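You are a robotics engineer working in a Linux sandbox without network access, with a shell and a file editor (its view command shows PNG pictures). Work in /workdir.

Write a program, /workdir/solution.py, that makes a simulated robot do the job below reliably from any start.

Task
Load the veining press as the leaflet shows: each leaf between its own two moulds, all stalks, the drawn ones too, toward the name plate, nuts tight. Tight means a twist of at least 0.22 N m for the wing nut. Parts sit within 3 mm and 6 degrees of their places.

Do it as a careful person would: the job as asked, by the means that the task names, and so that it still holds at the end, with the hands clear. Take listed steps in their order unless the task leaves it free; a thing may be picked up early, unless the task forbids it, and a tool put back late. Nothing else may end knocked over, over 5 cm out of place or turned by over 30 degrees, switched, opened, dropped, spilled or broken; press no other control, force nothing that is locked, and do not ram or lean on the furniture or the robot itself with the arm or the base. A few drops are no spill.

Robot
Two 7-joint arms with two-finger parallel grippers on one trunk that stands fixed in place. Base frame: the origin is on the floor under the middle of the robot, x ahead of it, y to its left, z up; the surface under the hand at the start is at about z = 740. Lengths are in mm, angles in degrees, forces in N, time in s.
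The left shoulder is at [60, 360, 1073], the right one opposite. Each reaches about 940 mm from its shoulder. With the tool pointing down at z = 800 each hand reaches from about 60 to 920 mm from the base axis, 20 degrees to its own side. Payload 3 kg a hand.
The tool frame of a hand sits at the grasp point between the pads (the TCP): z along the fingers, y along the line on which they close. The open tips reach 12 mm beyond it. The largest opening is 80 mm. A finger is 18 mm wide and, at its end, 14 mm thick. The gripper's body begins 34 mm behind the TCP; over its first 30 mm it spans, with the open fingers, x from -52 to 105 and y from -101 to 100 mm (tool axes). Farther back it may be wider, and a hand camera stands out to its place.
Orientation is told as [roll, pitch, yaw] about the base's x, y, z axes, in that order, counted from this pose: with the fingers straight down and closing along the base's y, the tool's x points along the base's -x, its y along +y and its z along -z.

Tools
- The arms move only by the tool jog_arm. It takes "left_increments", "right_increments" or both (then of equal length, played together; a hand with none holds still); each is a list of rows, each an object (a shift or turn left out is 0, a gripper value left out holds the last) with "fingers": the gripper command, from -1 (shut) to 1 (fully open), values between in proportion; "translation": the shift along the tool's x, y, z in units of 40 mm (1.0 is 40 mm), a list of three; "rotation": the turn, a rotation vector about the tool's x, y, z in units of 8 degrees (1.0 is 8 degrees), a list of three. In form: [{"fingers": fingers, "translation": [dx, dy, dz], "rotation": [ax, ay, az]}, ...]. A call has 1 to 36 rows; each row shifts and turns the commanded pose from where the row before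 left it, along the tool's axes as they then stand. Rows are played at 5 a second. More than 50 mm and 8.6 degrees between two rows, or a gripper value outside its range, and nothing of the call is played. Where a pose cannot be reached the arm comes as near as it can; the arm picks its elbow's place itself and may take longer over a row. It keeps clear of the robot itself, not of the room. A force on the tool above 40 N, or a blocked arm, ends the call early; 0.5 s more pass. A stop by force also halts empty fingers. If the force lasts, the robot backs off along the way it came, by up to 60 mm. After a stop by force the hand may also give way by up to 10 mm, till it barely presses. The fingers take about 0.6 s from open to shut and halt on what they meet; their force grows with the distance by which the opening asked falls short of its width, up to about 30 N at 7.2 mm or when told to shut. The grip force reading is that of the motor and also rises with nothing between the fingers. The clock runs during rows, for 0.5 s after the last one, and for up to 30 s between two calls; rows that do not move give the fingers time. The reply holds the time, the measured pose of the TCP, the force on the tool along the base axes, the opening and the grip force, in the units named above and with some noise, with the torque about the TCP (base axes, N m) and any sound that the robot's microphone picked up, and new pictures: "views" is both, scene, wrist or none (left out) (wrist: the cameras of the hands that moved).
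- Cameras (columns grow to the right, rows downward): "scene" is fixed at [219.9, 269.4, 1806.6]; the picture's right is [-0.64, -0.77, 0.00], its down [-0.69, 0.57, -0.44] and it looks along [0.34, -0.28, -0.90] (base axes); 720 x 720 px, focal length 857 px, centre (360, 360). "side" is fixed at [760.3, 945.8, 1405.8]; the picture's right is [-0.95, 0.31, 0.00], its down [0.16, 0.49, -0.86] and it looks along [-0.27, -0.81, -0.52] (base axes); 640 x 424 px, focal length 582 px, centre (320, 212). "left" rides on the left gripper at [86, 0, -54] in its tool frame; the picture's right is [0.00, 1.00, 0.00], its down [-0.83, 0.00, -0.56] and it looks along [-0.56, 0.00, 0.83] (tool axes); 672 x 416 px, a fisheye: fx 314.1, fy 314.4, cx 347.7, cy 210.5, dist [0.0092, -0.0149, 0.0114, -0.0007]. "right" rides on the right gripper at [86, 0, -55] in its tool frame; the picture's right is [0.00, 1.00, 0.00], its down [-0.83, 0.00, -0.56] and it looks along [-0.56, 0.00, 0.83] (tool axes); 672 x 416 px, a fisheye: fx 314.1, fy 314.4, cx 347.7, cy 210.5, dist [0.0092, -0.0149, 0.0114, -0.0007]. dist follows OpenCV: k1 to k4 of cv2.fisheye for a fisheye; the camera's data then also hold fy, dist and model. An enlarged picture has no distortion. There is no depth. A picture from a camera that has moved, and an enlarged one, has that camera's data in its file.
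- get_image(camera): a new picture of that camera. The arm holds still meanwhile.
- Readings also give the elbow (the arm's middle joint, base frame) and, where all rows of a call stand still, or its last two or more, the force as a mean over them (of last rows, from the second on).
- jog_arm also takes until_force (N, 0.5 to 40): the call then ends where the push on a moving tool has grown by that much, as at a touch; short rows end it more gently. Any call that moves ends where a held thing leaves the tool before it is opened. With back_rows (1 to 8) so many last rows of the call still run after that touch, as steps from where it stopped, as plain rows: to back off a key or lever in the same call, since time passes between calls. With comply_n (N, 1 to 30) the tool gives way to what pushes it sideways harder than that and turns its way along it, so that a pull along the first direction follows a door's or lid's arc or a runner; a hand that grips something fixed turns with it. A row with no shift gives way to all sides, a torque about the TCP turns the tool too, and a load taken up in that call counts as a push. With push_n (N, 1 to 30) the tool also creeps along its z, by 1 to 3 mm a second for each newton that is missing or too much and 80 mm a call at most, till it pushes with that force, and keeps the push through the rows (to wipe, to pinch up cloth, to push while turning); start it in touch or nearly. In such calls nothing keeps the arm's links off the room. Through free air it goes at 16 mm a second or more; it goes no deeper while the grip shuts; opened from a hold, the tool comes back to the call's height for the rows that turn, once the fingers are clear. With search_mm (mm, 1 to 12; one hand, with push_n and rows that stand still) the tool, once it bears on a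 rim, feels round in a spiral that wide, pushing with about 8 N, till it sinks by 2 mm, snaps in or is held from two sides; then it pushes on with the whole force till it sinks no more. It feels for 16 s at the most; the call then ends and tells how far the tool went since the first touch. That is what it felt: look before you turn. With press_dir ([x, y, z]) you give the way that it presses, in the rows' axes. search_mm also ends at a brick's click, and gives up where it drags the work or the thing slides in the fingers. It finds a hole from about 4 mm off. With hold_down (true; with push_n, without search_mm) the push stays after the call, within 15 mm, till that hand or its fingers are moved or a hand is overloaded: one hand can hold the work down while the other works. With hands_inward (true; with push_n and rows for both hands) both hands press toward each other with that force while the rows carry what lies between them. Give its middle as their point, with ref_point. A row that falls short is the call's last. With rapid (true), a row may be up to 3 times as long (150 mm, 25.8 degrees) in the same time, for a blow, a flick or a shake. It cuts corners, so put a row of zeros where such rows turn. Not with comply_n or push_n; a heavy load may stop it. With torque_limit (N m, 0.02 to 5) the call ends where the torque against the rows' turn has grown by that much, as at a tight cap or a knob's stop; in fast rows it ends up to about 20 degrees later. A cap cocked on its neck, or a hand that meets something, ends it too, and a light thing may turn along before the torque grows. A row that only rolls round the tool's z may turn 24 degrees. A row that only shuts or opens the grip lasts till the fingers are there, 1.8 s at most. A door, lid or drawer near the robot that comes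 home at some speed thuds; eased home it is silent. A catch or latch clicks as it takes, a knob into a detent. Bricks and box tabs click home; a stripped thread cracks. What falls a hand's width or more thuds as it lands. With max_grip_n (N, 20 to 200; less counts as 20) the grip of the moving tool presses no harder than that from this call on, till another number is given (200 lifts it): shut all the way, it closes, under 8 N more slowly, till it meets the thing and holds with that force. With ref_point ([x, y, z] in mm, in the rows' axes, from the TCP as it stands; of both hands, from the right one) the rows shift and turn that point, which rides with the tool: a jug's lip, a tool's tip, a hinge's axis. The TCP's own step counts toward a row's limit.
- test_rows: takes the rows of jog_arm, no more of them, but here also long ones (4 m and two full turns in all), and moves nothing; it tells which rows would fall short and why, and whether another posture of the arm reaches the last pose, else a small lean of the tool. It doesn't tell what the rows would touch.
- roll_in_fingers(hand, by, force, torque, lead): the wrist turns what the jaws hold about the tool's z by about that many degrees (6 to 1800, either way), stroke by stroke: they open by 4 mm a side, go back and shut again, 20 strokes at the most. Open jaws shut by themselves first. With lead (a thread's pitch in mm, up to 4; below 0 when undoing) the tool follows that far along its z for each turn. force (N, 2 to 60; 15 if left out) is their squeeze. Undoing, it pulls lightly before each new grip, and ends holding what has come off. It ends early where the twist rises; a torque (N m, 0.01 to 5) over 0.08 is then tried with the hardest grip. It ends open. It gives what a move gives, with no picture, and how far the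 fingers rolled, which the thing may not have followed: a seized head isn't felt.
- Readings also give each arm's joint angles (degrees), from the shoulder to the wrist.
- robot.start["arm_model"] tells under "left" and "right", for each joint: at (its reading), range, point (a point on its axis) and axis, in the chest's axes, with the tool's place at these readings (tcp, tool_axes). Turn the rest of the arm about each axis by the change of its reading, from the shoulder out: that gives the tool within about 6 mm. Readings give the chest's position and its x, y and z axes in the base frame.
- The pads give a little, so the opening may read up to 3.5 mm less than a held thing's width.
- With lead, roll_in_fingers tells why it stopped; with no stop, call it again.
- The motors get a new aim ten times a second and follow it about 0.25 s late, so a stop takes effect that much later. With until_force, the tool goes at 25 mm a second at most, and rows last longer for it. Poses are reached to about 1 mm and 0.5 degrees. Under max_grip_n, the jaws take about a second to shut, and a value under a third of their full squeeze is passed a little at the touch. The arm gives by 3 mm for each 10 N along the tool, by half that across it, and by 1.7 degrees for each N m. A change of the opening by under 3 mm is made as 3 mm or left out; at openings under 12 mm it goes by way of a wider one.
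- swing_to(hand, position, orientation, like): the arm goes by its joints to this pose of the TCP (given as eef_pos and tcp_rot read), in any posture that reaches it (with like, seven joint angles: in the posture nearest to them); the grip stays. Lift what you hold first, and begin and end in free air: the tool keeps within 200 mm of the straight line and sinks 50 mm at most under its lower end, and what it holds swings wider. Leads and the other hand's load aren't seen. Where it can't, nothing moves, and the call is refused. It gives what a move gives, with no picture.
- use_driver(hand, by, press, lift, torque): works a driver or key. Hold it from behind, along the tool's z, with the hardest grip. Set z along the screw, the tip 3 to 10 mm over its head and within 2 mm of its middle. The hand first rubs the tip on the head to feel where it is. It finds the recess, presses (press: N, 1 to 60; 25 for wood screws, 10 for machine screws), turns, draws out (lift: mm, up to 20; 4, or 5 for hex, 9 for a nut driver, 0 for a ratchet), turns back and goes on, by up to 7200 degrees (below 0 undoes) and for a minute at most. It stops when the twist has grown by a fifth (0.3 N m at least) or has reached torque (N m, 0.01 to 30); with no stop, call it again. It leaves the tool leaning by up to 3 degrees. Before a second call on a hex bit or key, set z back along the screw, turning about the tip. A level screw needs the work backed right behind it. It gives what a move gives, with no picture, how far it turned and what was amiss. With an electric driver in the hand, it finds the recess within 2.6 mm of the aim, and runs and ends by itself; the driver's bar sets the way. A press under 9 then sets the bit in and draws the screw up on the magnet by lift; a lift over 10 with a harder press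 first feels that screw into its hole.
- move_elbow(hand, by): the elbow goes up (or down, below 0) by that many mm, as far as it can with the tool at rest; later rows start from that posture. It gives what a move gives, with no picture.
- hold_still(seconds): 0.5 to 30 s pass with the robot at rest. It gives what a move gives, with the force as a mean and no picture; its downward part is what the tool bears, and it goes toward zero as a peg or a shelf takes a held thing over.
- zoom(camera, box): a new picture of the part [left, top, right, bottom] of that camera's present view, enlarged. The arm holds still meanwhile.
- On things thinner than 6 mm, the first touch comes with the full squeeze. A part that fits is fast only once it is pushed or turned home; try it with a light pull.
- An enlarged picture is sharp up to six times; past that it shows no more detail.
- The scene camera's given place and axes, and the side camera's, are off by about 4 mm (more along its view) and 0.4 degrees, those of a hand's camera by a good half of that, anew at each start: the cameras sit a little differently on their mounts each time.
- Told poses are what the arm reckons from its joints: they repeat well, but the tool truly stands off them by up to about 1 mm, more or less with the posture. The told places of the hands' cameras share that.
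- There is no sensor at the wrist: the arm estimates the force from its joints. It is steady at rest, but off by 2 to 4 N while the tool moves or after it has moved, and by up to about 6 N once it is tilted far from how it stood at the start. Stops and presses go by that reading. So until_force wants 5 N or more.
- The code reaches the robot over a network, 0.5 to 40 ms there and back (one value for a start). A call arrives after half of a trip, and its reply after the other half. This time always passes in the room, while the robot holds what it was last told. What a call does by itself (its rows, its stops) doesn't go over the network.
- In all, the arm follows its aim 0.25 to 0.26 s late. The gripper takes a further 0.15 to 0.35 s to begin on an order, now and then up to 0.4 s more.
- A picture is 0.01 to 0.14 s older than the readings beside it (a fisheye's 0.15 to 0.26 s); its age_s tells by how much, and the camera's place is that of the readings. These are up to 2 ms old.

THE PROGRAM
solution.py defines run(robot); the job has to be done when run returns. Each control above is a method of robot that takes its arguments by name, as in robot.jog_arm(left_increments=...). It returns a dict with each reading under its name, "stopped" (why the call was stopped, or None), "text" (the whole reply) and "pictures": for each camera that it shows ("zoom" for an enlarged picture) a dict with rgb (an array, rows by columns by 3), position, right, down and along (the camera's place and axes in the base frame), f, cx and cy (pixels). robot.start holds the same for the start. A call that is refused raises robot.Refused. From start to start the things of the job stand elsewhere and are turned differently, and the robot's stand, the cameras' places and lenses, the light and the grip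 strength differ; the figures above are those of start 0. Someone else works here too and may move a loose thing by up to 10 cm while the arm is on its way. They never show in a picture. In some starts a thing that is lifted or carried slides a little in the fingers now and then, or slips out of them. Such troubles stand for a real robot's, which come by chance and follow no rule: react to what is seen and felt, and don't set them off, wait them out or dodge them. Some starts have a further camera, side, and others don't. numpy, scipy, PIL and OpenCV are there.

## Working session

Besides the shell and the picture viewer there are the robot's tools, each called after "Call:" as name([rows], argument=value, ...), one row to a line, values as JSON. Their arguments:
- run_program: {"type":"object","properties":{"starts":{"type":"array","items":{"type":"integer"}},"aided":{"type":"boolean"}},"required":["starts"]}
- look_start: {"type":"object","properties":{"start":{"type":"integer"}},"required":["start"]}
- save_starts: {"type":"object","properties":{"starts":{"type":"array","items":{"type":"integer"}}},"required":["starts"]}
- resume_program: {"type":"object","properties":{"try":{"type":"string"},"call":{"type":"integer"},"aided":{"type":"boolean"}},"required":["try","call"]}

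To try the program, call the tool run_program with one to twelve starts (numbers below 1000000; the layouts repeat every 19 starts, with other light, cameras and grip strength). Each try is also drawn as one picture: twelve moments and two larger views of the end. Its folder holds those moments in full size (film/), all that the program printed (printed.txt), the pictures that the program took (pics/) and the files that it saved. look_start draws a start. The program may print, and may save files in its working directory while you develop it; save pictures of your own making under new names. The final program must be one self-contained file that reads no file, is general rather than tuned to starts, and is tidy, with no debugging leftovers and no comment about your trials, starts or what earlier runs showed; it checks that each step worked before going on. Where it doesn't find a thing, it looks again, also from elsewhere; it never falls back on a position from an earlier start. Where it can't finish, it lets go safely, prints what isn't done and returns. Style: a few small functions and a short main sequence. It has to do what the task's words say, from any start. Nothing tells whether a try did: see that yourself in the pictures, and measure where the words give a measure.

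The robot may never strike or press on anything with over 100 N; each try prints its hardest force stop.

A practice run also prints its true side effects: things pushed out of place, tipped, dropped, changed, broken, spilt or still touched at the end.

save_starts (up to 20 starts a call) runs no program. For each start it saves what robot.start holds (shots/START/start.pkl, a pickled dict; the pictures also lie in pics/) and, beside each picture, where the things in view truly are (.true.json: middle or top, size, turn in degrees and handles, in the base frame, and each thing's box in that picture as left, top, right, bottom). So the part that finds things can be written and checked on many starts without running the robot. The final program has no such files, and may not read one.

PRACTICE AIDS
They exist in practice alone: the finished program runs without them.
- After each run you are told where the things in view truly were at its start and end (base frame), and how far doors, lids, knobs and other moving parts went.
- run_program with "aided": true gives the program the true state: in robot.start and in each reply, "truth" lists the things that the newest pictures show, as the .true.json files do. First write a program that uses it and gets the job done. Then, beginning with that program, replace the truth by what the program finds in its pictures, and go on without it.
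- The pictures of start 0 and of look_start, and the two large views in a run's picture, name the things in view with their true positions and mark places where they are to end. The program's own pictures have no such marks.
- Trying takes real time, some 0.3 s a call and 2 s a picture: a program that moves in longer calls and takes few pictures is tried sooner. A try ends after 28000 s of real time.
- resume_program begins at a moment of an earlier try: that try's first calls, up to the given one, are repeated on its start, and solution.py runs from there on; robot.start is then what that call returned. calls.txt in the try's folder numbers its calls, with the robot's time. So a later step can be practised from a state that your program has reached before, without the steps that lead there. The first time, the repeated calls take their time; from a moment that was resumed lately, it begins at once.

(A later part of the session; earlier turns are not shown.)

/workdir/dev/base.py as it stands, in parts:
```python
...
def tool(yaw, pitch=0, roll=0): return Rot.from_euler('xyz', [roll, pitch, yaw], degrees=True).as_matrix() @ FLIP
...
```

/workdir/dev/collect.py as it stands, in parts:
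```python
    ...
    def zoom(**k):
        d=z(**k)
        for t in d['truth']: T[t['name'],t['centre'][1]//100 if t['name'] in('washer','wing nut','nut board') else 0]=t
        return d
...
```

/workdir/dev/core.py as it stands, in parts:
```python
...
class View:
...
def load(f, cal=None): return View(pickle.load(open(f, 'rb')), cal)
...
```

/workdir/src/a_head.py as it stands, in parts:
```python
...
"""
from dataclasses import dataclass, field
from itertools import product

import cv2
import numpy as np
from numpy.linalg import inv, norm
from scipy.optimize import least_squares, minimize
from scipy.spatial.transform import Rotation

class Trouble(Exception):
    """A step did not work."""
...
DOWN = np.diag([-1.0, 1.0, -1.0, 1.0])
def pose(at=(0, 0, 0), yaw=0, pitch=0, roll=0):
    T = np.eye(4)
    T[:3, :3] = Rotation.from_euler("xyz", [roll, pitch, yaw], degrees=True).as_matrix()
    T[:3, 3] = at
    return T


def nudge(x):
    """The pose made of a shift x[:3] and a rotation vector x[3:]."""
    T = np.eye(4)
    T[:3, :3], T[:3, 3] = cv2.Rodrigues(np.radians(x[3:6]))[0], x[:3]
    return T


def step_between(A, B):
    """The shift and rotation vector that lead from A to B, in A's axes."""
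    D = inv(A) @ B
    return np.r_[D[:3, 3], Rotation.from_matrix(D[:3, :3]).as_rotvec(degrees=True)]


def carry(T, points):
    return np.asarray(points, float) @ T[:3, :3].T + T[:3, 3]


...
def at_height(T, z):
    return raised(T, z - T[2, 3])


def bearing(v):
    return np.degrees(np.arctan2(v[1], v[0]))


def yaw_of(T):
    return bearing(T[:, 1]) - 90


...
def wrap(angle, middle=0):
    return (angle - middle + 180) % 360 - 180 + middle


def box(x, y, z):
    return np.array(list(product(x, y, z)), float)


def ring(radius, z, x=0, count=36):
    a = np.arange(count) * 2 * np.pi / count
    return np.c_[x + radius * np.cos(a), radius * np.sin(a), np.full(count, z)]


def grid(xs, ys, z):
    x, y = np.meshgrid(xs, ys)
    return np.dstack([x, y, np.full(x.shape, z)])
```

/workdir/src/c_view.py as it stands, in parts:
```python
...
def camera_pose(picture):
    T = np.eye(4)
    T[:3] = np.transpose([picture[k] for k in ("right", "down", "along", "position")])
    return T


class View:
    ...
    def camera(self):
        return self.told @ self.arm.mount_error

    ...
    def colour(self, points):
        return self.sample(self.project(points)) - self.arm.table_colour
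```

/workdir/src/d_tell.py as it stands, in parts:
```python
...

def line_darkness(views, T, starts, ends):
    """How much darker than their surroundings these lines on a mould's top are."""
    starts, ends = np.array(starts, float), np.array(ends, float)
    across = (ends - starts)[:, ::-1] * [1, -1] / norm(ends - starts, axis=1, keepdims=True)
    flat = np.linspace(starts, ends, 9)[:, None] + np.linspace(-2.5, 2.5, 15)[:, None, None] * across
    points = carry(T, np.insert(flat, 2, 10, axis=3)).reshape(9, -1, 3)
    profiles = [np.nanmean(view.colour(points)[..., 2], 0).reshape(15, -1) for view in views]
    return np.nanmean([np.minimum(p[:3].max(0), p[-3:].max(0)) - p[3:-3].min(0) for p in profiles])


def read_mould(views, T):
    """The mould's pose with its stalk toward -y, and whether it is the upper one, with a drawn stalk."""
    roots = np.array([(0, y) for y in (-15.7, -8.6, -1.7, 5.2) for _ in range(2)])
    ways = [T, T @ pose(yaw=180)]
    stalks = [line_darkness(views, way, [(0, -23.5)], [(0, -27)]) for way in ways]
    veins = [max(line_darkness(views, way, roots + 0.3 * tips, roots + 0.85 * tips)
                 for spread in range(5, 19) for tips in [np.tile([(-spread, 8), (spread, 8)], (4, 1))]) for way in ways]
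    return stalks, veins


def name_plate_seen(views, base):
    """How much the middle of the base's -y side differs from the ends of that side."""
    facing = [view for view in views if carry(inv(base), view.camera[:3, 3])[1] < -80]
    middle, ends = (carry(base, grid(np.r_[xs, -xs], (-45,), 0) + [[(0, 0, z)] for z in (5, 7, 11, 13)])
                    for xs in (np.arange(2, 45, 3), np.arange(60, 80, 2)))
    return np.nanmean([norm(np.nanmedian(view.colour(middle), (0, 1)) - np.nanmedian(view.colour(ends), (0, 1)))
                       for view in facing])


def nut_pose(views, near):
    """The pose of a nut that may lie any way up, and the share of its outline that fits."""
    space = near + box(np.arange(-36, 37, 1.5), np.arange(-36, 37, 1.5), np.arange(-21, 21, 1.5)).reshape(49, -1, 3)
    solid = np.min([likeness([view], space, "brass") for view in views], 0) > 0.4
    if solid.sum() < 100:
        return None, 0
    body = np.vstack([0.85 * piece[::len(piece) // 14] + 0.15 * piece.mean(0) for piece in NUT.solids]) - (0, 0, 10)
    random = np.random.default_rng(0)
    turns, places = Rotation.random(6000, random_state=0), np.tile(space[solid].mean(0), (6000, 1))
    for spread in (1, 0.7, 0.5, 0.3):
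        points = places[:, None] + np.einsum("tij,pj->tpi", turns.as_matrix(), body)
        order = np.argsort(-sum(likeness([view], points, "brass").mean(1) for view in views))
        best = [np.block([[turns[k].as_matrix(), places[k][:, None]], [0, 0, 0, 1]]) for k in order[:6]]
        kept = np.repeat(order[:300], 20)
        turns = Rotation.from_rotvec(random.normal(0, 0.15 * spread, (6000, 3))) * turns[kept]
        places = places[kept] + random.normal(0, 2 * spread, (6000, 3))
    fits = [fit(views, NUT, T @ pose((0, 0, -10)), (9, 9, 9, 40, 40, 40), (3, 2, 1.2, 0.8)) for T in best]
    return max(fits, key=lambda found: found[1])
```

```bash
cd /workdir; python - <<'EOF'
s=open('src/a_head.py').read()
s=s.replace("from dataclasses import dataclass, field\nfrom itertools import product\n","from dataclasses import dataclass, field\nfrom functools import lru_cache\nfrom itertools import product\n")
s=s.replace("from scipy.optimize import least_squares, minimize\n","from scipy.spatial import ConvexHull\n")
s=s.replace('''    return np.dstack([x, y, np.full(x.shape, z)])
''','''    return np.dstack([x, y, np.full(x.shape, z)])


def apart(A, B):
    """The level distance between two poses."""
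    return norm(A[:2, 3] - B[:2, 3])
''')
open('src/a_head.py','w').write(s)
EOF
cat > src/b_parts.py <<'EOF'


# ---------------------------------------------------------------- the things

TABLE = 740.0                   # height of the table top
CARRY = TABLE + 145             # height of the tool between places
AREA = grid(np.arange(280, 980, 2.0), np.arange(-360, 620, 2.0), TABLE)
STUDS, STUD_TOP, PITCH = (-52.0, 52.0), 98.5, 1.25
BASE_TOP, NUT_SEAT = 18.0, 91.0
LEAFLET_SLOPE, LEAFLET_WIDTH = np.tan(np.radians(60)), 420
WRIST_MIDDLE = -45              # middle of the last joint's range
EDGE = 0.03                     # least contrast of an edge

# Redness and yellowness, counted from the table's, and how far they may stray.
TINTS = {"table": (0, 0, 0.13), "steel": (-0.07, -0.11, 0.1), "wood": (0.14, 0.18, 0.13), "brass": (0.3, 0.76, 0.22),
         "base": (-0.24, -0.04, 0.16), "blue": (-0.42, -0.43, 0.3), "yellow": (0.08, 0.6, 0.2),
         "red": (0.59, -0.03, 0.3), "rose": (-0.51, 0.47, 0.18), "round": (-0.39, 0.73, 0.2),
         "willow": (-0.51, 0.17, 0.22), "stalk": (-0.34, 0.33, 0.3)}


@dataclass(eq=False)
class Part:
    name: str
    solids: list                # convex pieces, each given by its corners
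    colours: list               # of the first pieces
    rims: list = field(default_factory=list)      # holes and other round edges
    rests: tuple = (0,)         # heights over the table at which it may lie
    span: float = 0             # width between the fingers
    opening: float = 0          # of the fingers beside it

    @property
    def corners(self):
        return np.vstack(self.solids)

    @property
    def top(self):
        return self.corners[:, 2].max()

    def at(self, T):
        return [carry(T, solid) for solid in self.solids]


def slab(length, width, height, bevel=0.4):
    half = np.array([length, width, height]) / 2
    return np.vstack([box(*np.outer(half - bevel + bevel * axis, (-1, 1))) for axis in np.eye(3)]) + [0, 0, half[2]]


def disc(radius, low, high):
    return np.vstack([ring(radius, low), ring(radius, high)])


def plate(name, solid, colour):
    width, top = 2 * solid[:, 1].max(), solid[:, 2].max()
    return Part(name, [solid], [colour], [ring(4.65, top, x) for x in STUDS], span=width, opening=width + 6)


def leaf(kind, half_outline):
    blade = np.array([(side * x, y, 0) for y, x in [(-22, 0), *half_outline, (22, 0)] for side in (-1, 1)])
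    stalk, wire = carry(pose(roll=90), disc(2.5, 38, 62)), carry(pose(roll=90), disc(1, 20, 39))
    return Part(f"{kind} leaf", [blade, stalk, wire], [kind, "stalk"], rests=(14.7, 2), span=5, opening=22)


def wing(side):
    outline = [(6, 3.5), (11, 4.5), (19.5, 12.5), (20, 18.5), (18, 22), (12.7, 22), (6, 9.5)]
    return np.array([(side * x, y, z) for x, z in outline for y in (-1.75, 1.75)])


BASE = Part("base", [slab(170, 90, BASE_TOP, 1.2)], ["base"], [ring(3, STUD_TOP, x) for x in STUDS])
MOULDS = {colour: plate(f"{colour} mould", slab(138, 56, 10), colour) for colour in ("blue", "yellow", "red")}
LEAVES = {"blue": leaf("rose", [(-17.6, 9), (-8.5, 15.7), (0.5, 16.6), (11.8, 12), (18.6, 6)]),
          "yellow": leaf("round", [(-18.3, 12), (-9.8, 20), (1.2, 22), (13.4, 18.2), (20.4, 10.3)]),
          "red": leaf("willow", [(-15.7, 5.6), (-8, 8.2), (0.5, 8.7), (9.6, 7), (17, 4)])}
NUT = Part("wing nut", [disc(7.7, 0, 10), wing(-1), wing(1)], ["brass"] * 3, [ring(4.2, 0), ring(4.2, 10)],
           rests=(0,), span=39.5, opening=50)
CORK = Part("cork block", [slab(215, 46, 14)], ["wood"])
BOARD = Part("nut board", [slab(120, 36, 8)], ["wood"])
# The sides of the steel parts mirror their surroundings, so only their top faces are looked for.
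BAR = plate("press bar", box((-68.8, 68.8), (-15.8, 15.8), (12,)), "steel")
WASHER = Part("washer", [ring(10.9, 2)], ["steel"], [ring(4.3, 2)], rests=(16, 8, 0), span=22, opening=32)

# The hand in the tool frame: body, motor, camera and wrist.
HAND = [np.vstack([box((-25, 25), (-88, 88), (-34,)), box((-25, 25), (-101, 101), (-45, -110))]),
        box((-52, -25), (-13, 13), (-45, -84)),
        np.array([(x, y, z) for x, z in ((25, -92), (76, -58), (96, -48), (115, -72), (85, -105)) for y in (-24, 24)]),
        box((-50, 50), (-50, 50), (-110, -210)), box((-90, 90), (-90, 90), (-210, -300))]


def fingers(opening):
    """The two fingers in the tool frame."""
    return [np.vstack([box((-half, half), (side * opening / 2, side * (opening / 2 + thick)), (z,))
                       for half, thick, z in ((9, 14, 12), (11, 26, -34))]) for side in (-1, 1)]
EOF
python - <<'EOF'
s=open('/workdir/src/d_tell.py').read()
a=s.index('def read_mould'); b=s.index('def name_plate_seen')
s=s[:a]+'''def read_mould(view, T):
    """The mould's pose with its stalk toward -y, and whether it is the upper one, which has the stalk drawn."""
    roots = np.repeat([(0, y) for y in (-15.7, -8.6, -1.7, 5.2)], 2, axis=0)
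    tips = [np.tile([(-spread, 8), (spread, 8)], (4, 1)) for spread in range(5, 19)]
    ways = [T, T @ pose(yaw=180)]
    stalks = np.array([line_darkness(view, way, [(0, -23.5)], [(0, -27)]) for way in ways])
    veins = np.array([max(line_darkness(view, way, roots + 0.3 * t, roots + 0.85 * t) for t in tips) for way in ways])
    marks = stalks + veins
    if not abs(marks[0] - marks[1]) > 0.04:
        raise Trouble("the drawing on a mould cannot be read")
    return ways[marks.argmax()], stalks.max() > 0.16


'''+s[b:]
s=s.replace("def line_darkness(views, T,","def line_darkness(view, T,")
a=s.index("    profiles = [np"); b=s.index("def read_mould")
s=s[:a]+'''    profile = view.colour(points)[..., 2].mean(0).reshape(15, -1)
    return np.mean(np.minimum(profile[:3].max(0), profile[-3:].max(0)) - profile[3:-3].min(0))


'''+s[b:]
s=s.replace('''    return np.nanmean([norm(np.nanmedian(view.colour(middle), (0, 1)) - np.nanmedian(view.colour(ends), (0, 1)))
                       for view in facing])''','''    contrasts = [norm(np.median(view.colour(middle), (0, 1)) - np.median(view.colour(ends), (0, 1))) for view in facing]
    contrasts = [contrast for contrast in contrasts if contrast >= 0]
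    return np.median(contrasts) if contrasts else 0.09''')
s=s.replace("""    \"\"\"How much the middle of the base's -y side differs from the ends of that side.\"\"\"""","""    \"\"\"How much the middle of the base's -y side differs from its ends; a middling value if it wasn't seen.\"\"\"""")
s=s.replace("np.arange(-36, 37, 1.5), np.arange(-36, 37, 1.5), np.arange(-21, 21, 1.5)).reshape(49, -1, 3)","np.arange(-36, 37, 1.5), np.arange(-36, 37, 1.5), np.arange(-15, 24, 1.5)).reshape(49, -1, 3)")
s=s.replace("    for spread in (1, 0.7, 0.5, 0.3):","    best = []\n    for spread in (1, 0.7, 0.5, 0.3):").replace("        best = [np.block","        best += [np.block").replace("order[:6]","order[:3]")
open('/workdir/src/d_tell.py','w').write(s)
EOF
cat > src/e_arm.py <<'EOF'


# ---------------------------------------------------------------- arms

class Arm:
    """One arm with its gripper and its camera."""

    def __init__(self, robot, side):
        self.robot, self.side, self.sign = robot, side, 1 if side == "left" else -1
        self.shoulder = pose((*robot.start["arm_model"][side]["point"][0][:2], robot.start["chest position"][2]))
        self.read(robot.start)
        self.aim = self.pose
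        self.lens = robot.start["pictures"][side]
        self.mount = inv(self.pose) @ camera_pose(self.lens)
        self.mount_error, self.table_colour = np.eye(4), np.zeros(3)
        self.part = self.hold = None      # what the fingers hold, and its pose in the tool frame

    def read(self, reply):
        roll, pitch, yaw = reply[self.side + "_tcp_rot"]
        self.pose = pose(reply[self.side + "_eef_pos"], yaw, pitch, roll) @ DOWN
        self.width = reply[self.side + "_grip_width"]
        self.last_joint = reply[self.side + "_joint angles"][6]

    def heading(self, T):
        return bearing(T[:2, 3] - self.shoulder[:2, 3])

    def wrist(self, T, near=WRIST_MIDDLE):
        """About what the last joint reads at this pose of the tool."""
        return wrap(self.sign * (yaw_of(T) - self.heading(T)), near)

    def strain(self, T):
        """Grows as the pose nears the ends of the arm's reach or of the last joint's range."""
        reach = norm(carry(T, (0, 0, -210)) - self.shoulder[:3, 3])
        twist = abs(self.wrist(T) - WRIST_MIDDLE)
        return (reach / 400 + max(reach - 765, 0) ** 2 / 300 + max(380 - reach, 0) / 20
                + twist / 200 + max(twist - 130, 0) / 15)

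    def rows(self, start, goal, wrist, step, turn_step):
        """Rows of a straight move, turning the way that keeps the last joint in its range."""
        swing = wrap(self.heading(goal) - self.heading(start))
        turn = self.sign * (self.wrist(goal) - self.wrist(start, wrist)) + swing
        if abs(wrap(turn)) < 10 and apart(start, goal) < 120:
            turn = wrap(turn)
        lean = step_between(pose(yaw=turn) @ start, goal) * [0, 0, 0, 1, 1, 1]
        shift = goal[:3, 3] - start[:3, 3]
        count = int(max(norm(shift) / step, (abs(turn) + norm(lean)) / turn_step)) + 1
        path = []
        for share in np.linspace(0, 1, count + 1):
            path.append(pose(yaw=share * turn) @ start @ nudge(share * lean))
            path[-1][:3, 3] = start[:3, 3] + share * shift
        steps = [step_between(a, b) for a, b in zip(path, path[1:])]
        return [{"translation": list(s[:3] / 40), "rotation": list(s[3:] / 8)} for s in steps]

    def jog(self, rows, **options):
        """Plays the rows; returns why they were stopped, if they were."""
        for first in range(0, len(rows), 36):
            reply = self.robot.jog_arm(**{self.side + "_increments": rows[first:first + 36]}, **options)
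            self.read(reply)
            if reply["stopped"]:
                self.aim = self.pose
                return reply["stopped"]

    def go(self, goal, step=40, **limit):
        """A straight move. Given a limit of force or torque, it may end early and then says so."""
        stopped = self.jog(self.rows(self.aim, goal, self.last_joint, step, 8) + [{}] * 2, **limit)
        if stopped and not limit:
            raise Trouble(f"the {self.side} arm was stopped: {stopped}")
        if not stopped:
            miss = step_between(goal, self.pose)
            self.aim = goal @ nudge(miss * np.where(abs(miss) > [1.2] * 3 + [0.6] * 3, 1, 0.5))
        return bool(stopped)

    def lower(self, goal, force=8):
        """Goes gently toward the goal; returns how far above it a touch ended the move."""
        return self.pose[2, 3] - goal[2, 3] if self.go(goal, 5, until_force=force) else 0

    def rise(self, height=CARRY):
        if self.aim[2, 3] < height - 3:
            self.go(at_height(self.aim, height), 25)

    def travel(self, goal):
        """Up to a safe height, across and down."""
        self.rise()
        self.go(at_height(goal, max(CARRY, goal[2, 3])))
        if goal[2, 3] < CARRY:
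            self.go(goal)

    def park(self):
        self.travel(pose((380, 75 + 405 * self.sign, TABLE + 310)) @ DOWN)

    def reaches(self, *goals):
        rows, start, wrist = [], self.aim, self.last_joint
        for goal in goals:
            rows += self.rows(start, goal, wrist, 300, 60)
            start, wrist = goal, self.wrist(goal)
        return "in reach" in self.robot.test_rows(**{self.side + "_increments": rows})["text"]

    def grip(self, opening):
        self.jog([{"fingers": min(opening, 80) / 40 - 1}, {}])

    def check_grip(self):
        if not -3.7 < self.width - self.part.span < 1.5:
            part, self.part = self.part, None
            raise Trouble(f"the {part.name} is not in the fingers")

    def look(self, points):
        """An enlarged picture of these points, taken once the arm has come to rest."""
        self.read(self.robot.hold_still(seconds=0.6))
        v = carry(inv(self.pose @ self.mount @ self.mount_error), points)
        off_axis = norm(v[:, :2], axis=1, keepdims=True) + 1e-9
        pixels = self.lens["f"] * np.arctan2(off_axis, v[:, 2:]) * v[:, :2] / off_axis
        pixels += [self.lens["cx"], self.lens["cy"]]
        size = np.array(self.lens["rgb"].shape[1::-1])
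        low, high = np.clip(pixels.min(0) - 8, 0, size - 40), np.clip(pixels.max(0) + 8, 40, size)
        reply = self.robot.zoom(camera=self.side, box=[int(n) for n in (*low, *high)])
        return View(self, reply["pictures"]["zoom"])

    def look_at(self, part, T, margin=12):
        return self.look(carry(T, box(*np.transpose([part.corners.min(0) - margin, part.corners.max(0) + margin]))))

    def face(self, T, spin=0, distance=135):
        """Points the tool at a place from above, leaning as far as the reach needs."""
        lean = np.clip((apart(self.shoulder, T) - 700) / 7, 0, 25)
        self.travel(pose(T[:3, 3], self.heading(T), -lean) @ pose((0, 0, distance), spin) @ DOWN)
EOF
python -c "
import pickle;d=pickle.load(open('/workdir/shots/0/start.pkl','rb'));print(d.keys());print(d['arm_model']['left']['point'][:2],d['chest position'])"
cat dev/core.py | head -80; cat runs/018_start0/printed.txt | head -30; grep -rh "stopped\|Stopped" runs/0*/printed.txt | cut -c1-260 | sort | uniq | head -20
```

```text
dict_keys(['stopped', 'text', 'time', 'left_eef_pos', 'left_tcp_rot', 'left_force', 'left_ft_torque', 'left_grip_width', 'left_gripper_force', 'left_joint angles', 'left_elbow', 'right_eef_pos', 'right_tcp_rot', 'right_force', 'right_ft_torque', 'right_grip_width', 'right_gripper_force', 'right_joint angles', 'right_elbow', 'chest position', 'chest axes', 'pictures', 'arm_model'])
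[[60.0, 360.0, 0.0], [60.0, 360.0, 0.0]] [-0.0, 0.0, 1073.0]
import numpy as np, cv2, pickle
from scipy.optimize import least_squares
from scipy.spatial.transform import Rotation as Rot
FLIP = np.diag([-1.0, 1.0, -1.0])
def Rz(a): return Rot.from_euler('z', a, degrees=True).as_matrix()
def RV(v): return Rot.from_rotvec(np.radians(v)).as_matrix()
class View:
    def __init__(s, pic, cal=None):
        s.pic=pic; s.rgb = pic['rgb'].astype(np.float32); s.f, s.c = pic['f'], np.array([pic['cx'], pic['cy']])
        s.p, s.R = pic.get('p'), pic.get('R')
        s.C0 = np.array(pic['position']); s.M0 = np.array([pic['right'], pic['down'], pic['along']]).T
        s.set(cal)
    def set(s, cal):
        s.C, s.M = s.C0, s.M0
        if cal is not None:
            s.C = s.C0 + s.R @ cal[:3]; s.M = s.R @ RV(cal[3:6]) @ s.R.T @ s.M0
        return s
    def project(s, P):
        v = (np.asarray(P) - s.C) @ s.M
        return s.c + s.f * v[..., :2] / v[..., 2:] - 0.5
    def sample(s, uv, img=None):
        return cv2.remap(s.rgb if img is None else img, uv[..., 0].astype(np.float32), uv[..., 1].astype(np.float32), cv2.INTER_LINEAR, borderMode=cv2.BORDER_REPLICATE)
    def top(s, c, yaw, half, res):
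        gx, gy = np.meshgrid(np.arange(-half[0], half[0] + 1e-6, res), np.arange(half[1], -half[1] - 1e-6, -res))
        return s.sample(s.project(np.stack([gx, gy, 0 * gx], -1) @ Rz(yaw).T + c))
def load(f, cal=None): return View(pickle.load(open(f, 'rb')), cal)
def circle(c, r, n=32):
    a = np.arange(n) * 2 * np.pi / n
    u = np.stack([np.cos(a), np.sin(a), 0 * a], -1)
    return c + r * u, np.stack([-u[:, 1], u[:, 0], 0 * a], -1)
def match(view, P, T, reach):
    uv = view.project(P); t = view.project(P + .1 * T) - uv
    n = t[:, ::-1] * [1, -1] / np.linalg.norm(t, axis=1)[:, None]
    scale = view.f / ((P - view.C) @ view.M[:, 2])
    o = np.linspace(-reach, reach, 41)
    prof = view.sample(uv[:, None] + n[:, None] * (o * scale[:, None])[..., None], cv2.GaussianBlur(view.rgb, (0, 0), 1.0))
    g = np.linalg.norm(np.gradient(np.log(prof + 15), axis=1), axis=2)
    k = np.argmax(g[:, 1:-1] * np.exp(-.5 * (o[1:-1] / reach) ** 2), 1) + 1
    i = np.arange(len(k)); a, b, c = g[i, k - 1], g[i, k], g[i, k + 1]
    d = o[k] + np.clip((a - c) / (2 * np.minimum(a - 2 * b + c, -1e-9)), -1, 1) * (o[1] - o[0])
    ok = (uv > 3).all(1) & (uv < np.array(view.rgb.shape[1::-1]) - 4).all(1)
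    return uv + n * (d * scale)[:, None], n / scale[:, None], ok
def fit(views, outline, x, reaches, prior=None):
    for reach in reaches:
        found = [match(v, *outline(x, v), reach) for v in views]
        def res(x):
            r = []
            for v, (uv, n, ok) in zip(views, found):
                P = outline(x, v)[0]
                r.append(((v.project(P) - uv) * n).sum(1)[ok])
            return np.concatenate(r + ([prior(x)] if prior else []))
        sol = least_squares(res, x, loss='soft_l1', f_scale=reach / 8); x = sol.x
    return x, sol.fun
9 {'stopped': None, 'text': 'every row is in reach', 'every row is in reach': '', 'truth': [{'name': 'veining press base', 'centre': [546.0, 26.0, 789.0], 'size': [170.0, 90.0, 98.0], 'yaw': 16.0, 'tilt': 0, 'foot_top_z': [740.0, 838.0]}, {'name': 'blue lower mould', 'centre': [617.0, 183.0, 745.0], 'size': [138.0, 56.0, 10.0], 'yaw': -91.0, 'tilt': 0, 'foot_top_z': [740.0, 750.0]}, {'name': 'wired rose leaf', 'centre': [703.0, -50.0, 755.0], 'size': [33.0, 84.0, 5.0], 'yaw': -94.0, 'tilt': 0, 'foot_top_z': [752.0, 757.0]}, {'name': 'blue upper mould', 'centre': [718.0, -238.0, 745.0], 'size': [138.0, 56.0, 10.0], 'yaw': -92.0, 'tilt': 0, 'foot_top_z': [740.0, 750.0]}, {'name': 'yellow lower mould', 'centre': [724.0, 222.0, 745.0], 'size': [138.0, 56.0, 10.0], 'yaw': 89.0, 'tilt': 0, 'foot_top_z': [740.0, 750.0]}, {'name': 'wired round leaf', 'centre': [713.0, 98.0, 755.0], 'size': [44.0, 84.0, 5.0], 'yaw': -94.0, 'tilt': 0, 'foot_top_z': [752.0, 757.0]}, {'name': 'yellow upper mould', 'centre': [542.0, -169.0, 745.0], 'size': [138.0, 56.0, 10.0], 'yaw': -89.0, 'tilt': 0, 'foot_top_z': [740.0, 750.0]}, {'name': 'red lower mould', 'centre': [534.0, 273.0, 745.0], 'size': [138.0, 56.0, 10.0], 'yaw': -94.0, 'tilt':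 0, 'foot_top_z': [740.0, 750.0]}, {'name': 'wired willow leaf', 'centre': [708.0, 24.0, 755.0], 'size': [17.0, 84.0, 5.0], 'yaw': -94.0, 'tilt': 0, 'foot_top_z': [752.0, 757.0]}, {'name': 'red upper mould', 'centre': [639.0, -199.0, 745.0], 'size': [138.0, 56.0, 10.0], 'yaw': -94.0, 'tilt': 0, 'foot_top_z': [740.0, 750.0]}, {'name': 'press bar', 'centre': [814.0, -20.0, 746.0], 'size': [138.0, 32.0, 12.0], 'yaw': -89.0, 'tilt': 0, 'foot_top_z': [740.0, 752.0]}, {'name': 'washer', 'centre': [798.0, 283.0, 757.0], 'size': [22.0, 22.0, 2.0], 'yaw': -95.0, 'tilt': 0, 'foot_top_z': [756.0, 758.0]}, {'name': 'washer', 'centre': [808.0, -161.0, 757.0], 'size': [22.0, 22.0, 2.0], 'yaw': -100.0, 'tilt': 0, 'foot_top_z': [756.0, 758.0]}, {'name': 'wing nut', 'centre': [793.0, 222.0, 759.0], 'size': [40.0, 16.0, 22.0], 'yaw': -95.0, 'tilt': 0, 'foot_top_z': [748.0, 770.0]}, {'name': 'wing nut', 'centre': [798.0, -221.0, 759.0], 'size': [40.0, 16.0, 22.0], 'yaw': -100.0, 'tilt': 0, 'foot_top_z': [748.0, 770.0]}, {'name': 'red rose pick', 'centre': [727.0, -477.0, 769.0], 'size': [39.0, 42.0, 41.0], 'yaw': -90.0, 'tilt': 0, 'foot_top_z': [748.0, 789.0]}]}
14 {'stopped': None, 'text': 'right hand would fall short: row 11, 12, 13, 14 (row 11: the arm is stretched; short by 19.0 mm and 0.0 degrees; no clear posture reaches the last pose from here)', 'right hand would fall short': 'row 11, 12, 13, 14 (row 11: the arm is stretched; short by 19.0 mm and 0.0 degrees; no clear posture reaches the last pose from here)', 'truth': [{'name': 'veining press base', 'centre': [546.0, 26.0, 789.0], 'size': [170.0, 90.0, 98.0], 'yaw': 16.0, 'tilt': 0, 'foot_top_z': [740.0, 838.0]}, {'name': 'blue lower mould', 'centre': [617.0, 183.0, 745.0], 'size': [138.0, 56.0, 10.0], 'yaw': -91.0, 'tilt': 0, 'foot_top_z':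 [740.0, 750.0]}, {'name': 'wired rose leaf', 'centre': [703.0, -50.0, 755.0], 'size': [33.0, 84.0, 5.0], 'yaw': -94.0, 'tilt': 0, 'foot_top_z': [752.0, 757.0]}, {'name': 'blue upper mould', 'centre': [718.0, -238.0, 745.0], 'size': [138.0, 56.0, 10.0], 'yaw': -92.0, 'tilt': 0, 'foot_top_z': [740.0, 750.0]}, {'name': 'yellow lower mould', 'centre': [724.0, 222.0, 745.0], 'size': [138.0, 56.0, 10.0], 'yaw': 89.0, 'tilt': 0, 'foot_top_z': [740.0, 750.0]}, {'name': 'wired round leaf', 'centre': [713.0, 98.0, 755.0], 'size': [44.0, 84.0, 5.0], 'yaw': -94.0, 'tilt': 0, 'foot_top_z': [752.0, 757.0]}, {'name': 'yellow upper mould', 'centre': [542.0, -169.0, 745.0], 'size': [138.0, 56.0, 10.0], 'yaw': -89.0, 'tilt': 0, 'foot_top_z': [740.0, 750.0]}, {'name': 'red lower mould', 'centre': [534.0, 273.0, 745.0], 'size': [138.0, 56.0, 10.0], 'yaw': -94.0, 'tilt': 0, 'foot_top_z': [740.0, 750.0]}, {'name': 'wired willow leaf', 'centre': [708.0, 24.0, 755.0], 'size': [17.0, 84.0, 5.0], 'yaw': -94.0, 'tilt': 0, 'foot_top_z': [752.0, 757.0]}, {'name': 'red upper mould', 'centre': [639.0, -199.0, 745.0], 'size': [138.0, 56.0, 10.0], 'yaw': -94.0, 'tilt': 0, 'foot_top_z': [740.0, 750.0]}, {'name': 'press bar', 'centre': [814.0, -20.0, 746.0], 'size': [138.0, 32.0, 12.0], 'yaw': -89.0, 'tilt': 0, 'foot_top_z': [740.0, 752.0]}, {'name': 'washer', 'centre': [798.0, 283.0, 757.0], 'size': [22.0, 22.0, 2.0], 'yaw': -95.0, 'tilt': 0, 'foot_top_z': [756.0, 758.0]}, {'name': 'washer', 'centre': [808.0, -161.0, 757.0], 'size': [22.0, 22.0, 2.0], 'yaw': -100.0, 'tilt': 0, 'foot_top_z': [756.0, 758.0]}, {'name': 'wing nut', 'centre': [793.0, 222.0, 759.0], 'size': [40.0, 16.0, 22.0], 'yaw': -95.0, 'tilt': 0, 'foot_top_z': [748.0, 770.0]}, {'name': 'wing nut', 'centre': [798.0, -221.0, 759.0], 'size':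 [40.0, 16.0, 22.0], 'yaw': -100.0, 'tilt': 0, 'foot_top_z': [748.0, 770.0]}, {'name': 'red rose pick', 'centre': [727.0, -477.0, 769.0], 'size': [39.0, 42.0, 41.0], 'yaw': -90.0, 'tilt': 0, 'foot_top_z': [748.0, 789.0]}]}
15 {'stopped': None, 'text': 'right hand would fall short: row 15 (row 15: joint 7 at its end (1 is at the shoulder); short by 4.0 mm and 1.0 degrees; another posture of the arm reaches the last pose)', 'right hand would fall short': 'row 15 (row 15: joint 7 at its end (1 is at the shoulder); short by 4.0 mm and 1.0 degrees; another posture of the arm reaches the last pose)', 'truth': [{'name': 'veining press base', 'centre': [546.0, 26.0, 789.0], 'size': [170.0, 90.0, 98.0], 'yaw': 16.0, 'tilt': 0, 'foot_top_z': [740.0, 838.0]}, {'name': 'blue lower mould', 'centre': [617.0, 183.0, 745.0], 'size': [138.0, 56.0, 10.0], 'yaw': -91.0, 'tilt': 0, 'foot_top_z': [740.0, 750.0]}, {'name': 'wired rose leaf', 'centre': [703.0, -50.0, 755.0], 'size': [33.0, 84.0, 5.0], 'yaw': -94.0, 'tilt': 0, 'foot_top_z': [752.0, 757.0]}, {'name': 'blue upper mould', 'centre': [718.0, -238.0, 745.0], 'size': [138.0, 56.0, 10.0], 'yaw': -92.0, 'tilt': 0, 'foot_top_z': [740.0, 750.0]}, {'name': 'yellow lower mould', 'centre': [724.0, 222.0, 745.0], 'size': [138.0, 56.0, 10.0], 'yaw': 89.0, 'tilt': 0, 'foot_top_z': [740.0, 750.0]}, {'name': 'wired round leaf', 'centre': [713.0, 98.0, 755.0], 'size': [44.0, 84.0, 5.0], 'yaw': -94.0, 'tilt': 0, 'foot_top_z': [752.0, 757.0]}, {'name': 'yellow upper mould', 'centre': [542.0, -169.0, 745.0], 'size': [138.0, 56.0, 10.0], 'yaw': -89.0, 'tilt': 0, 'foot_top_z': [740.0, 750.0]}, {'name': 'red lower mould', 'centre': [534.0, 273.0, 745.0], 'size': [138.0, 56.0, 10.0], 'yaw': -94.0, 'tilt': 0, 'foot_top_z': [740.0, 750.0]}, {'name': 'wired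 willow leaf', 'centre': [708.0, 24.0, 755.0], 'size': [17.0, 84.0, 5.0], 'yaw': -94.0, 'tilt': 0, 'foot_top_z': [752.0, 757.0]}, {'name': 'red upper mould', 'centre': [639.0, -199.0, 745.0], 'size': [138.0, 56.0, 10.0], 'yaw': -94.0, 'tilt': 0, 'foot_top_z': [740.0, 750.0]}, {'name': 'press bar', 'centre': [814.0, -20.0, 746.0], 'size': [138.0, 32.0, 12.0], 'yaw': -89.0, 'tilt': 0, 'foot_top_z': [740.0, 752.0]}, {'name': 'washer', 'centre': [798.0, 283.0, 757.0], 'size': [22.0, 22.0, 2.0], 'yaw': -95.0, 'tilt': 0, 'foot_top_z': [756.0, 758.0]}, {'name': 'washer', 'centre': [808.0, -161.0, 757.0], 'size': [22.0, 22.0, 2.0], 'yaw': -100.0, 'tilt': 0, 'foot_top_z': [756.0, 758.0]}, {'name': 'wing nut', 'centre': [793.0, 222.0, 759.0], 'size': [40.0, 16.0, 22.0], 'yaw': -95.0, 'tilt': 0, 'foot_top_z': [748.0, 770.0]}, {'name': 'wing nut', 'centre': [798.0, -221.0, 759.0], 'size': [40.0, 16.0, 22.0], 'yaw': -100.0, 'tilt': 0, 'foot_top_z': [748.0, 770.0]}, {'name': 'red rose pick', 'centre': [727.0, -477.0, 769.0], 'size': [39.0, 42.0, 41.0], 'yaw': -90.0, 'tilt': 0, 'foot_top_z': [748.0, 789.0]}]}
32 {'stopped': None, 'text': 'every row is in reach', 'every row is in reach': '', 'truth': [{'name': 'veining press base', 'centre': [546.0, 26.0, 789.0], 'size': [170.0, 90.0, 98.0], 'yaw': 16.0, 'tilt': 0, 'foot_top_z': [740.0, 838.0]}, {'name': 'blue lower mould', 'centre': [617.0, 183.0, 745.0], 'size': [138.0, 56.0, 10.0], 'yaw': -91.0, 'tilt': 0, 'foot_top_z': [740.0, 750.0]}, {'name': 'wired rose leaf', 'centre': [703.0, -50.0, 755.0], 'size': [33.0, 84.0, 5.0], 'yaw': -94.0, 'tilt': 0, 'foot_top_z': [752.0, 757.0]}, {'name': 'blue upper mould', 'centre': [718.0, -238.0, 745.0], 'size': [138.0, 56.0, 10.0], 'yaw': -92.0, 'tilt': 0, 'foot_top_z': [740.0, 750.0]}, {'name': 'yellow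 lower mould', 'centre': [724.0, 222.0, 745.0], 'size': [138.0, 56.0, 10.0], 'yaw': 89.0, 'tilt': 0, 'foot_top_z': [740.0, 750.0]}, {'name': 'wired round leaf', 'centre': [713.0, 98.0, 755.0], 'size': [44.0, 84.0, 5.0], 'yaw': -94.0, 'tilt': 0, 'foot_top_z': [752.0, 757.0]}, {'name': 'yellow upper mould', 'centre': [542.0, -169.0, 745.0], 'size': [138.0, 56.0, 10.0], 'yaw': -89.0, 'tilt': 0, 'foot_top_z': [740.0, 750.0]}, {'name': 'red lower mould', 'centre': [534.0, 273.0, 745.0], 'size': [138.0, 56.0, 10.0], 'yaw': -94.0, 'tilt': 0, 'foot_top_z': [740.0, 750.0]}, {'name': 'wired willow leaf', 'centre': [708.0, 24.0, 755.0], 'size': [17.0, 84.0, 5.0], 'yaw': -94.0, 'tilt': 0, 'foot_top_z': [752.0, 757.0]}, {'name': 'red upper mould', 'centre': [639.0, -199.0, 745.0], 'size': [138.0, 56.0, 10.0], 'yaw': -94.0, 'tilt': 0, 'foot_top_z': [740.0, 750.0]}, {'name': 'press bar', 'centre': [814.0, -20.0, 746.0], 'size': [138.0, 32.0, 12.0], 'yaw': -89.0, 'tilt': 0, 'foot_top_z': [740.0, 752.0]}, {'name': 'washer', 'centre': [798.0, 283.0, 757.0], 'size': [22.0, 22.0, 2.0], 'yaw': -95.0, 'tilt': 0, 'foot_top_z': [756.0, 758.0]}, {'name': 'washer', 'centre': [808.0, -161.0, 757.0], 'size': [22.0, 22.0, 2.0], 'yaw': -100.0, 'tilt': 0, 'foot_top_z': [756.0, 758.0]}, {'name': 'wing nut', 'centre': [793.0, 222.0, 759.0], 'size': [40.0, 16.0, 22.0], 'yaw': -95.0, 'tilt': 0, 'foot_top_z': [748.0, 770.0]}, {'name': 'wing nut', 'centre': [798.0, -221.0, 759.0], 'size': [40.0, 16.0, 22.0], 'yaw': -100.0, 'tilt': 0, 'foot_top_z': [748.0, 770.0]}, {'name': 'red rose pick', 'centre': [727.0, -477.0, 769.0], 'size': [39.0, 42.0, 41.0], 'yaw': -90.0, 'tilt': 0, 'foot_top_z': [748.0, 789.0]}]}
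14 {'stopped': None, 'text': 'every row is in reach', 'every row is in reach': '', 'truth': [{'name': 'veining press base', 'centre': [546.0, 26.0, 789.0], 'size': [170.0, 90.0, 98.0], 'yaw': 16.0, 'tilt': 0, 'foot_top_z': [740.0, 838.0]}, {'name': 'blue lower mould', 'centre': [617.0, 183.0, 745.0], 'size': [138.0, 56.0, 10.0], 'yaw': -91.0, 'tilt': 0, 'foot_top_z': [740.0, 750.0]}, {'name': 'wired rose leaf', 'centre': [703.0, -50.0, 755.0], 'size': [33.0, 84.0, 5.0], 'yaw': -94.0, 'tilt': 0, 'foot_top_z': [752.0, 757.0]}, {'name': 'blue upper mould', 'centre': [718.0, -238.0, 745.0], 'size': [138.0, 56.0, 10.0], 'yaw': -92.0, 'tilt': 0, 'foot_top_z': [740.0, 750.0]}, {'name': 'yellow lower mould', 'centre': [724.0, 222.0, 745.0], 'size': [138.0, 56.0, 10.0], 'yaw': 89.0, 'tilt': 0, 'foot_top_z': [740.0, 750.0]}, {'name': 'wired round leaf', 'centre': [713.0, 98.0, 755.0], 'size': [44.0, 84.0, 5.0], 'yaw': -94.0, 'tilt': 0, 'foot_top_z': [752.0, 757.0]}, {'name': 'yellow upper mould', 'centre': [542.0, -169.0, 745.0], 'size': [138.0, 56.0, 10.0], 'yaw': -89.0, 'tilt': 0, 'foot_top_z': [740.0, 750.0]}, {'name': 'red lower mould', 'centre': [534.0, 273.0, 745.0], 'size': [138.0, 56.0, 10.0], 'yaw': -94.0, 'tilt': 0, 'foot_top_z': [740.0, 750.0]}, {'name': 'wired willow leaf', 'centre': [708.0, 24.0, 755.0], 'size': [17.0, 84.0, 5.0], 'yaw': -94.0, 'tilt': 0, 'foot_top_z': [752.0, 757.0]}, {'name': 'red upper mould', 'centre': [639.0, -199.0, 745.0], 'size': [138.0, 56.0, 10.0], 'yaw': -94.0, 'tilt': 0, 'foot_top_z': [740.0, 750.0]}, {'name': 'press bar', 'centre': [814.0, -20.0, 746.0], 'size': [138.0, 32.0, 12.0], 'yaw': -89.0, 'tilt': 0, 'foot_top_z': [740.0, 752.0]}, {'name': 'washer', 'centre': [798.0, 283.0, 757.0], 'size': [22.0, 22.0, 2.0], 'yaw': -95.0, 'tilt': 0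, 'foot_top_z': [756.0, 758.0]}, {'name': 'washer', 'centre': [808.0, -161.0, 757.0], 'size': [22.0, 22.0, 2.0], 'yaw': -100.0, 'tilt': 0, 'foot_top_z': [756.0, 758.0]}, {'name': 'wing nut', 'centre': [793.0, 222.0, 759.0], 'size': [40.0, 16.0, 22.0], 'yaw': -95.0, 'tilt': 0, 'foot_top_z': [748.0, 770.0]}, {'name': 'wing nut', 'centre': [798.0, -221.0, 759.0], 'size': [40.0, 16.0, 22.0], 'yaw': -100.0, 'tilt': 0, 'foot_top_z': [748.0, 770.0]}, {'name': 'red rose pick', 'centre': [727.0, -477.0, 769.0], 'size': [39.0, 42.0, 41.0], 'yaw': -90.0, 'tilt': 0, 'foot_top_z': [748.0, 789.0]}]}
31 {'stopped': None, 'text': 'every row is in reach', 'every row is in reach': '', 'truth': [{'name': 'veining press base', 'centre': [546.0, 26.0, 789.0], 'size': [170.0, 90.0, 98.0], 'yaw': 16.0, 'tilt': 0, 'foot_top_z': [740.0, 838.0]}, {'name': 'blue lower mould', 'centre': [617.0, 183.0, 745.0], 'size': [138.0, 56.0, 10.0], 'yaw': -91.0, 'tilt': 0, 'foot_top_z': [740.0, 750.0]}, {'name': 'wired rose leaf', 'centre': [703.0, -50.0, 755.0], 'size': [33.0, 84.0, 5.0], 'yaw': -94.0, 'tilt': 0, 'foot_top_z': [752.0, 757.0]}, {'name': 'blue upper mould', 'centre': [718.0, -238.0, 745.0], 'size': [138.0, 56.0, 10.0], 'yaw': -92.0, 'tilt': 0, 'foot_top_z': [740.0, 750.0]}, {'name': 'yellow lower mould', 'centre': [724.0, 222.0, 745.0], 'size': [138.0, 56.0, 10.0], 'yaw': 89.0, 'tilt': 0, 'foot_top_z': [740.0, 750.0]}, {'name': 'wired round leaf', 'centre': [713.0, 98.0, 755.0], 'size': [44.0, 84.0, 5.0], 'yaw': -94.0, 'tilt': 0, 'foot_top_z': [752.0, 757.0]}, {'name': 'yellow upper mould', 'centre': [542.0, -169.0, 745.0], 'size': [138.0, 56.0, 10.0], 'yaw': -89.0, 'tilt': 0, 'foot_top_z': [740.0, 750.0]}, {'name': 'red lower mould', 'centre': [534.0, 273.0, 745.0], 'size': [138.0, 56.0, 10.0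], 'yaw': -94.0, 'tilt': 0, 'foot_top_z': [740.0, 750.0]}, {'name': 'wired willow leaf', 'centre': [708.0, 24.0, 755.0], 'size': [17.0, 84.0, 5.0], 'yaw': -94.0, 'tilt': 0, 'foot_top_z': [752.0, 757.0]}, {'name': 'red upper mould', 'centre': [639.0, -199.0, 745.0], 'size': [138.0, 56.0, 10.0], 'yaw': -94.0, 'tilt': 0, 'foot_top_z': [740.0, 750.0]}, {'name': 'press bar', 'centre': [814.0, -20.0, 746.0], 'size': [138.0, 32.0, 12.0], 'yaw': -89.0, 'tilt': 0, 'foot_top_z': [740.0, 752.0]}, {'name': 'washer', 'centre': [798.0, 283.0, 757.0], 'size': [22.0, 22.0, 2.0], 'yaw': -95.0, 'tilt': 0, 'foot_top_z': [756.0, 758.0]}, {'name': 'washer', 'centre': [808.0, -161.0, 757.0], 'size': [22.0, 22.0, 2.0], 'yaw': -100.0, 'tilt': 0, 'foot_top_z': [756.0, 758.0]}, {'name': 'wing nut', 'centre': [793.0, 222.0, 759.0], 'size': [40.0, 16.0, 22.0], 'yaw': -95.0, 'tilt': 0, 'foot_top_z': [748.0, 770.0]}, {'name': 'wing nut', 'centre': [798.0, -221.0, 759.0], 'size': [40.0, 16.0, 22.0], 'yaw': -100.0, 'tilt': 0, 'foot_top_z': [748.0, 770.0]}, {'name': 'red rose pick', 'centre': [727.0, -477.0, 769.0], 'size': [39.0, 42.0, 41.0], 'yaw': -90.0, 'tilt': 0, 'foot_top_z': [748.0, 789.0]}]}
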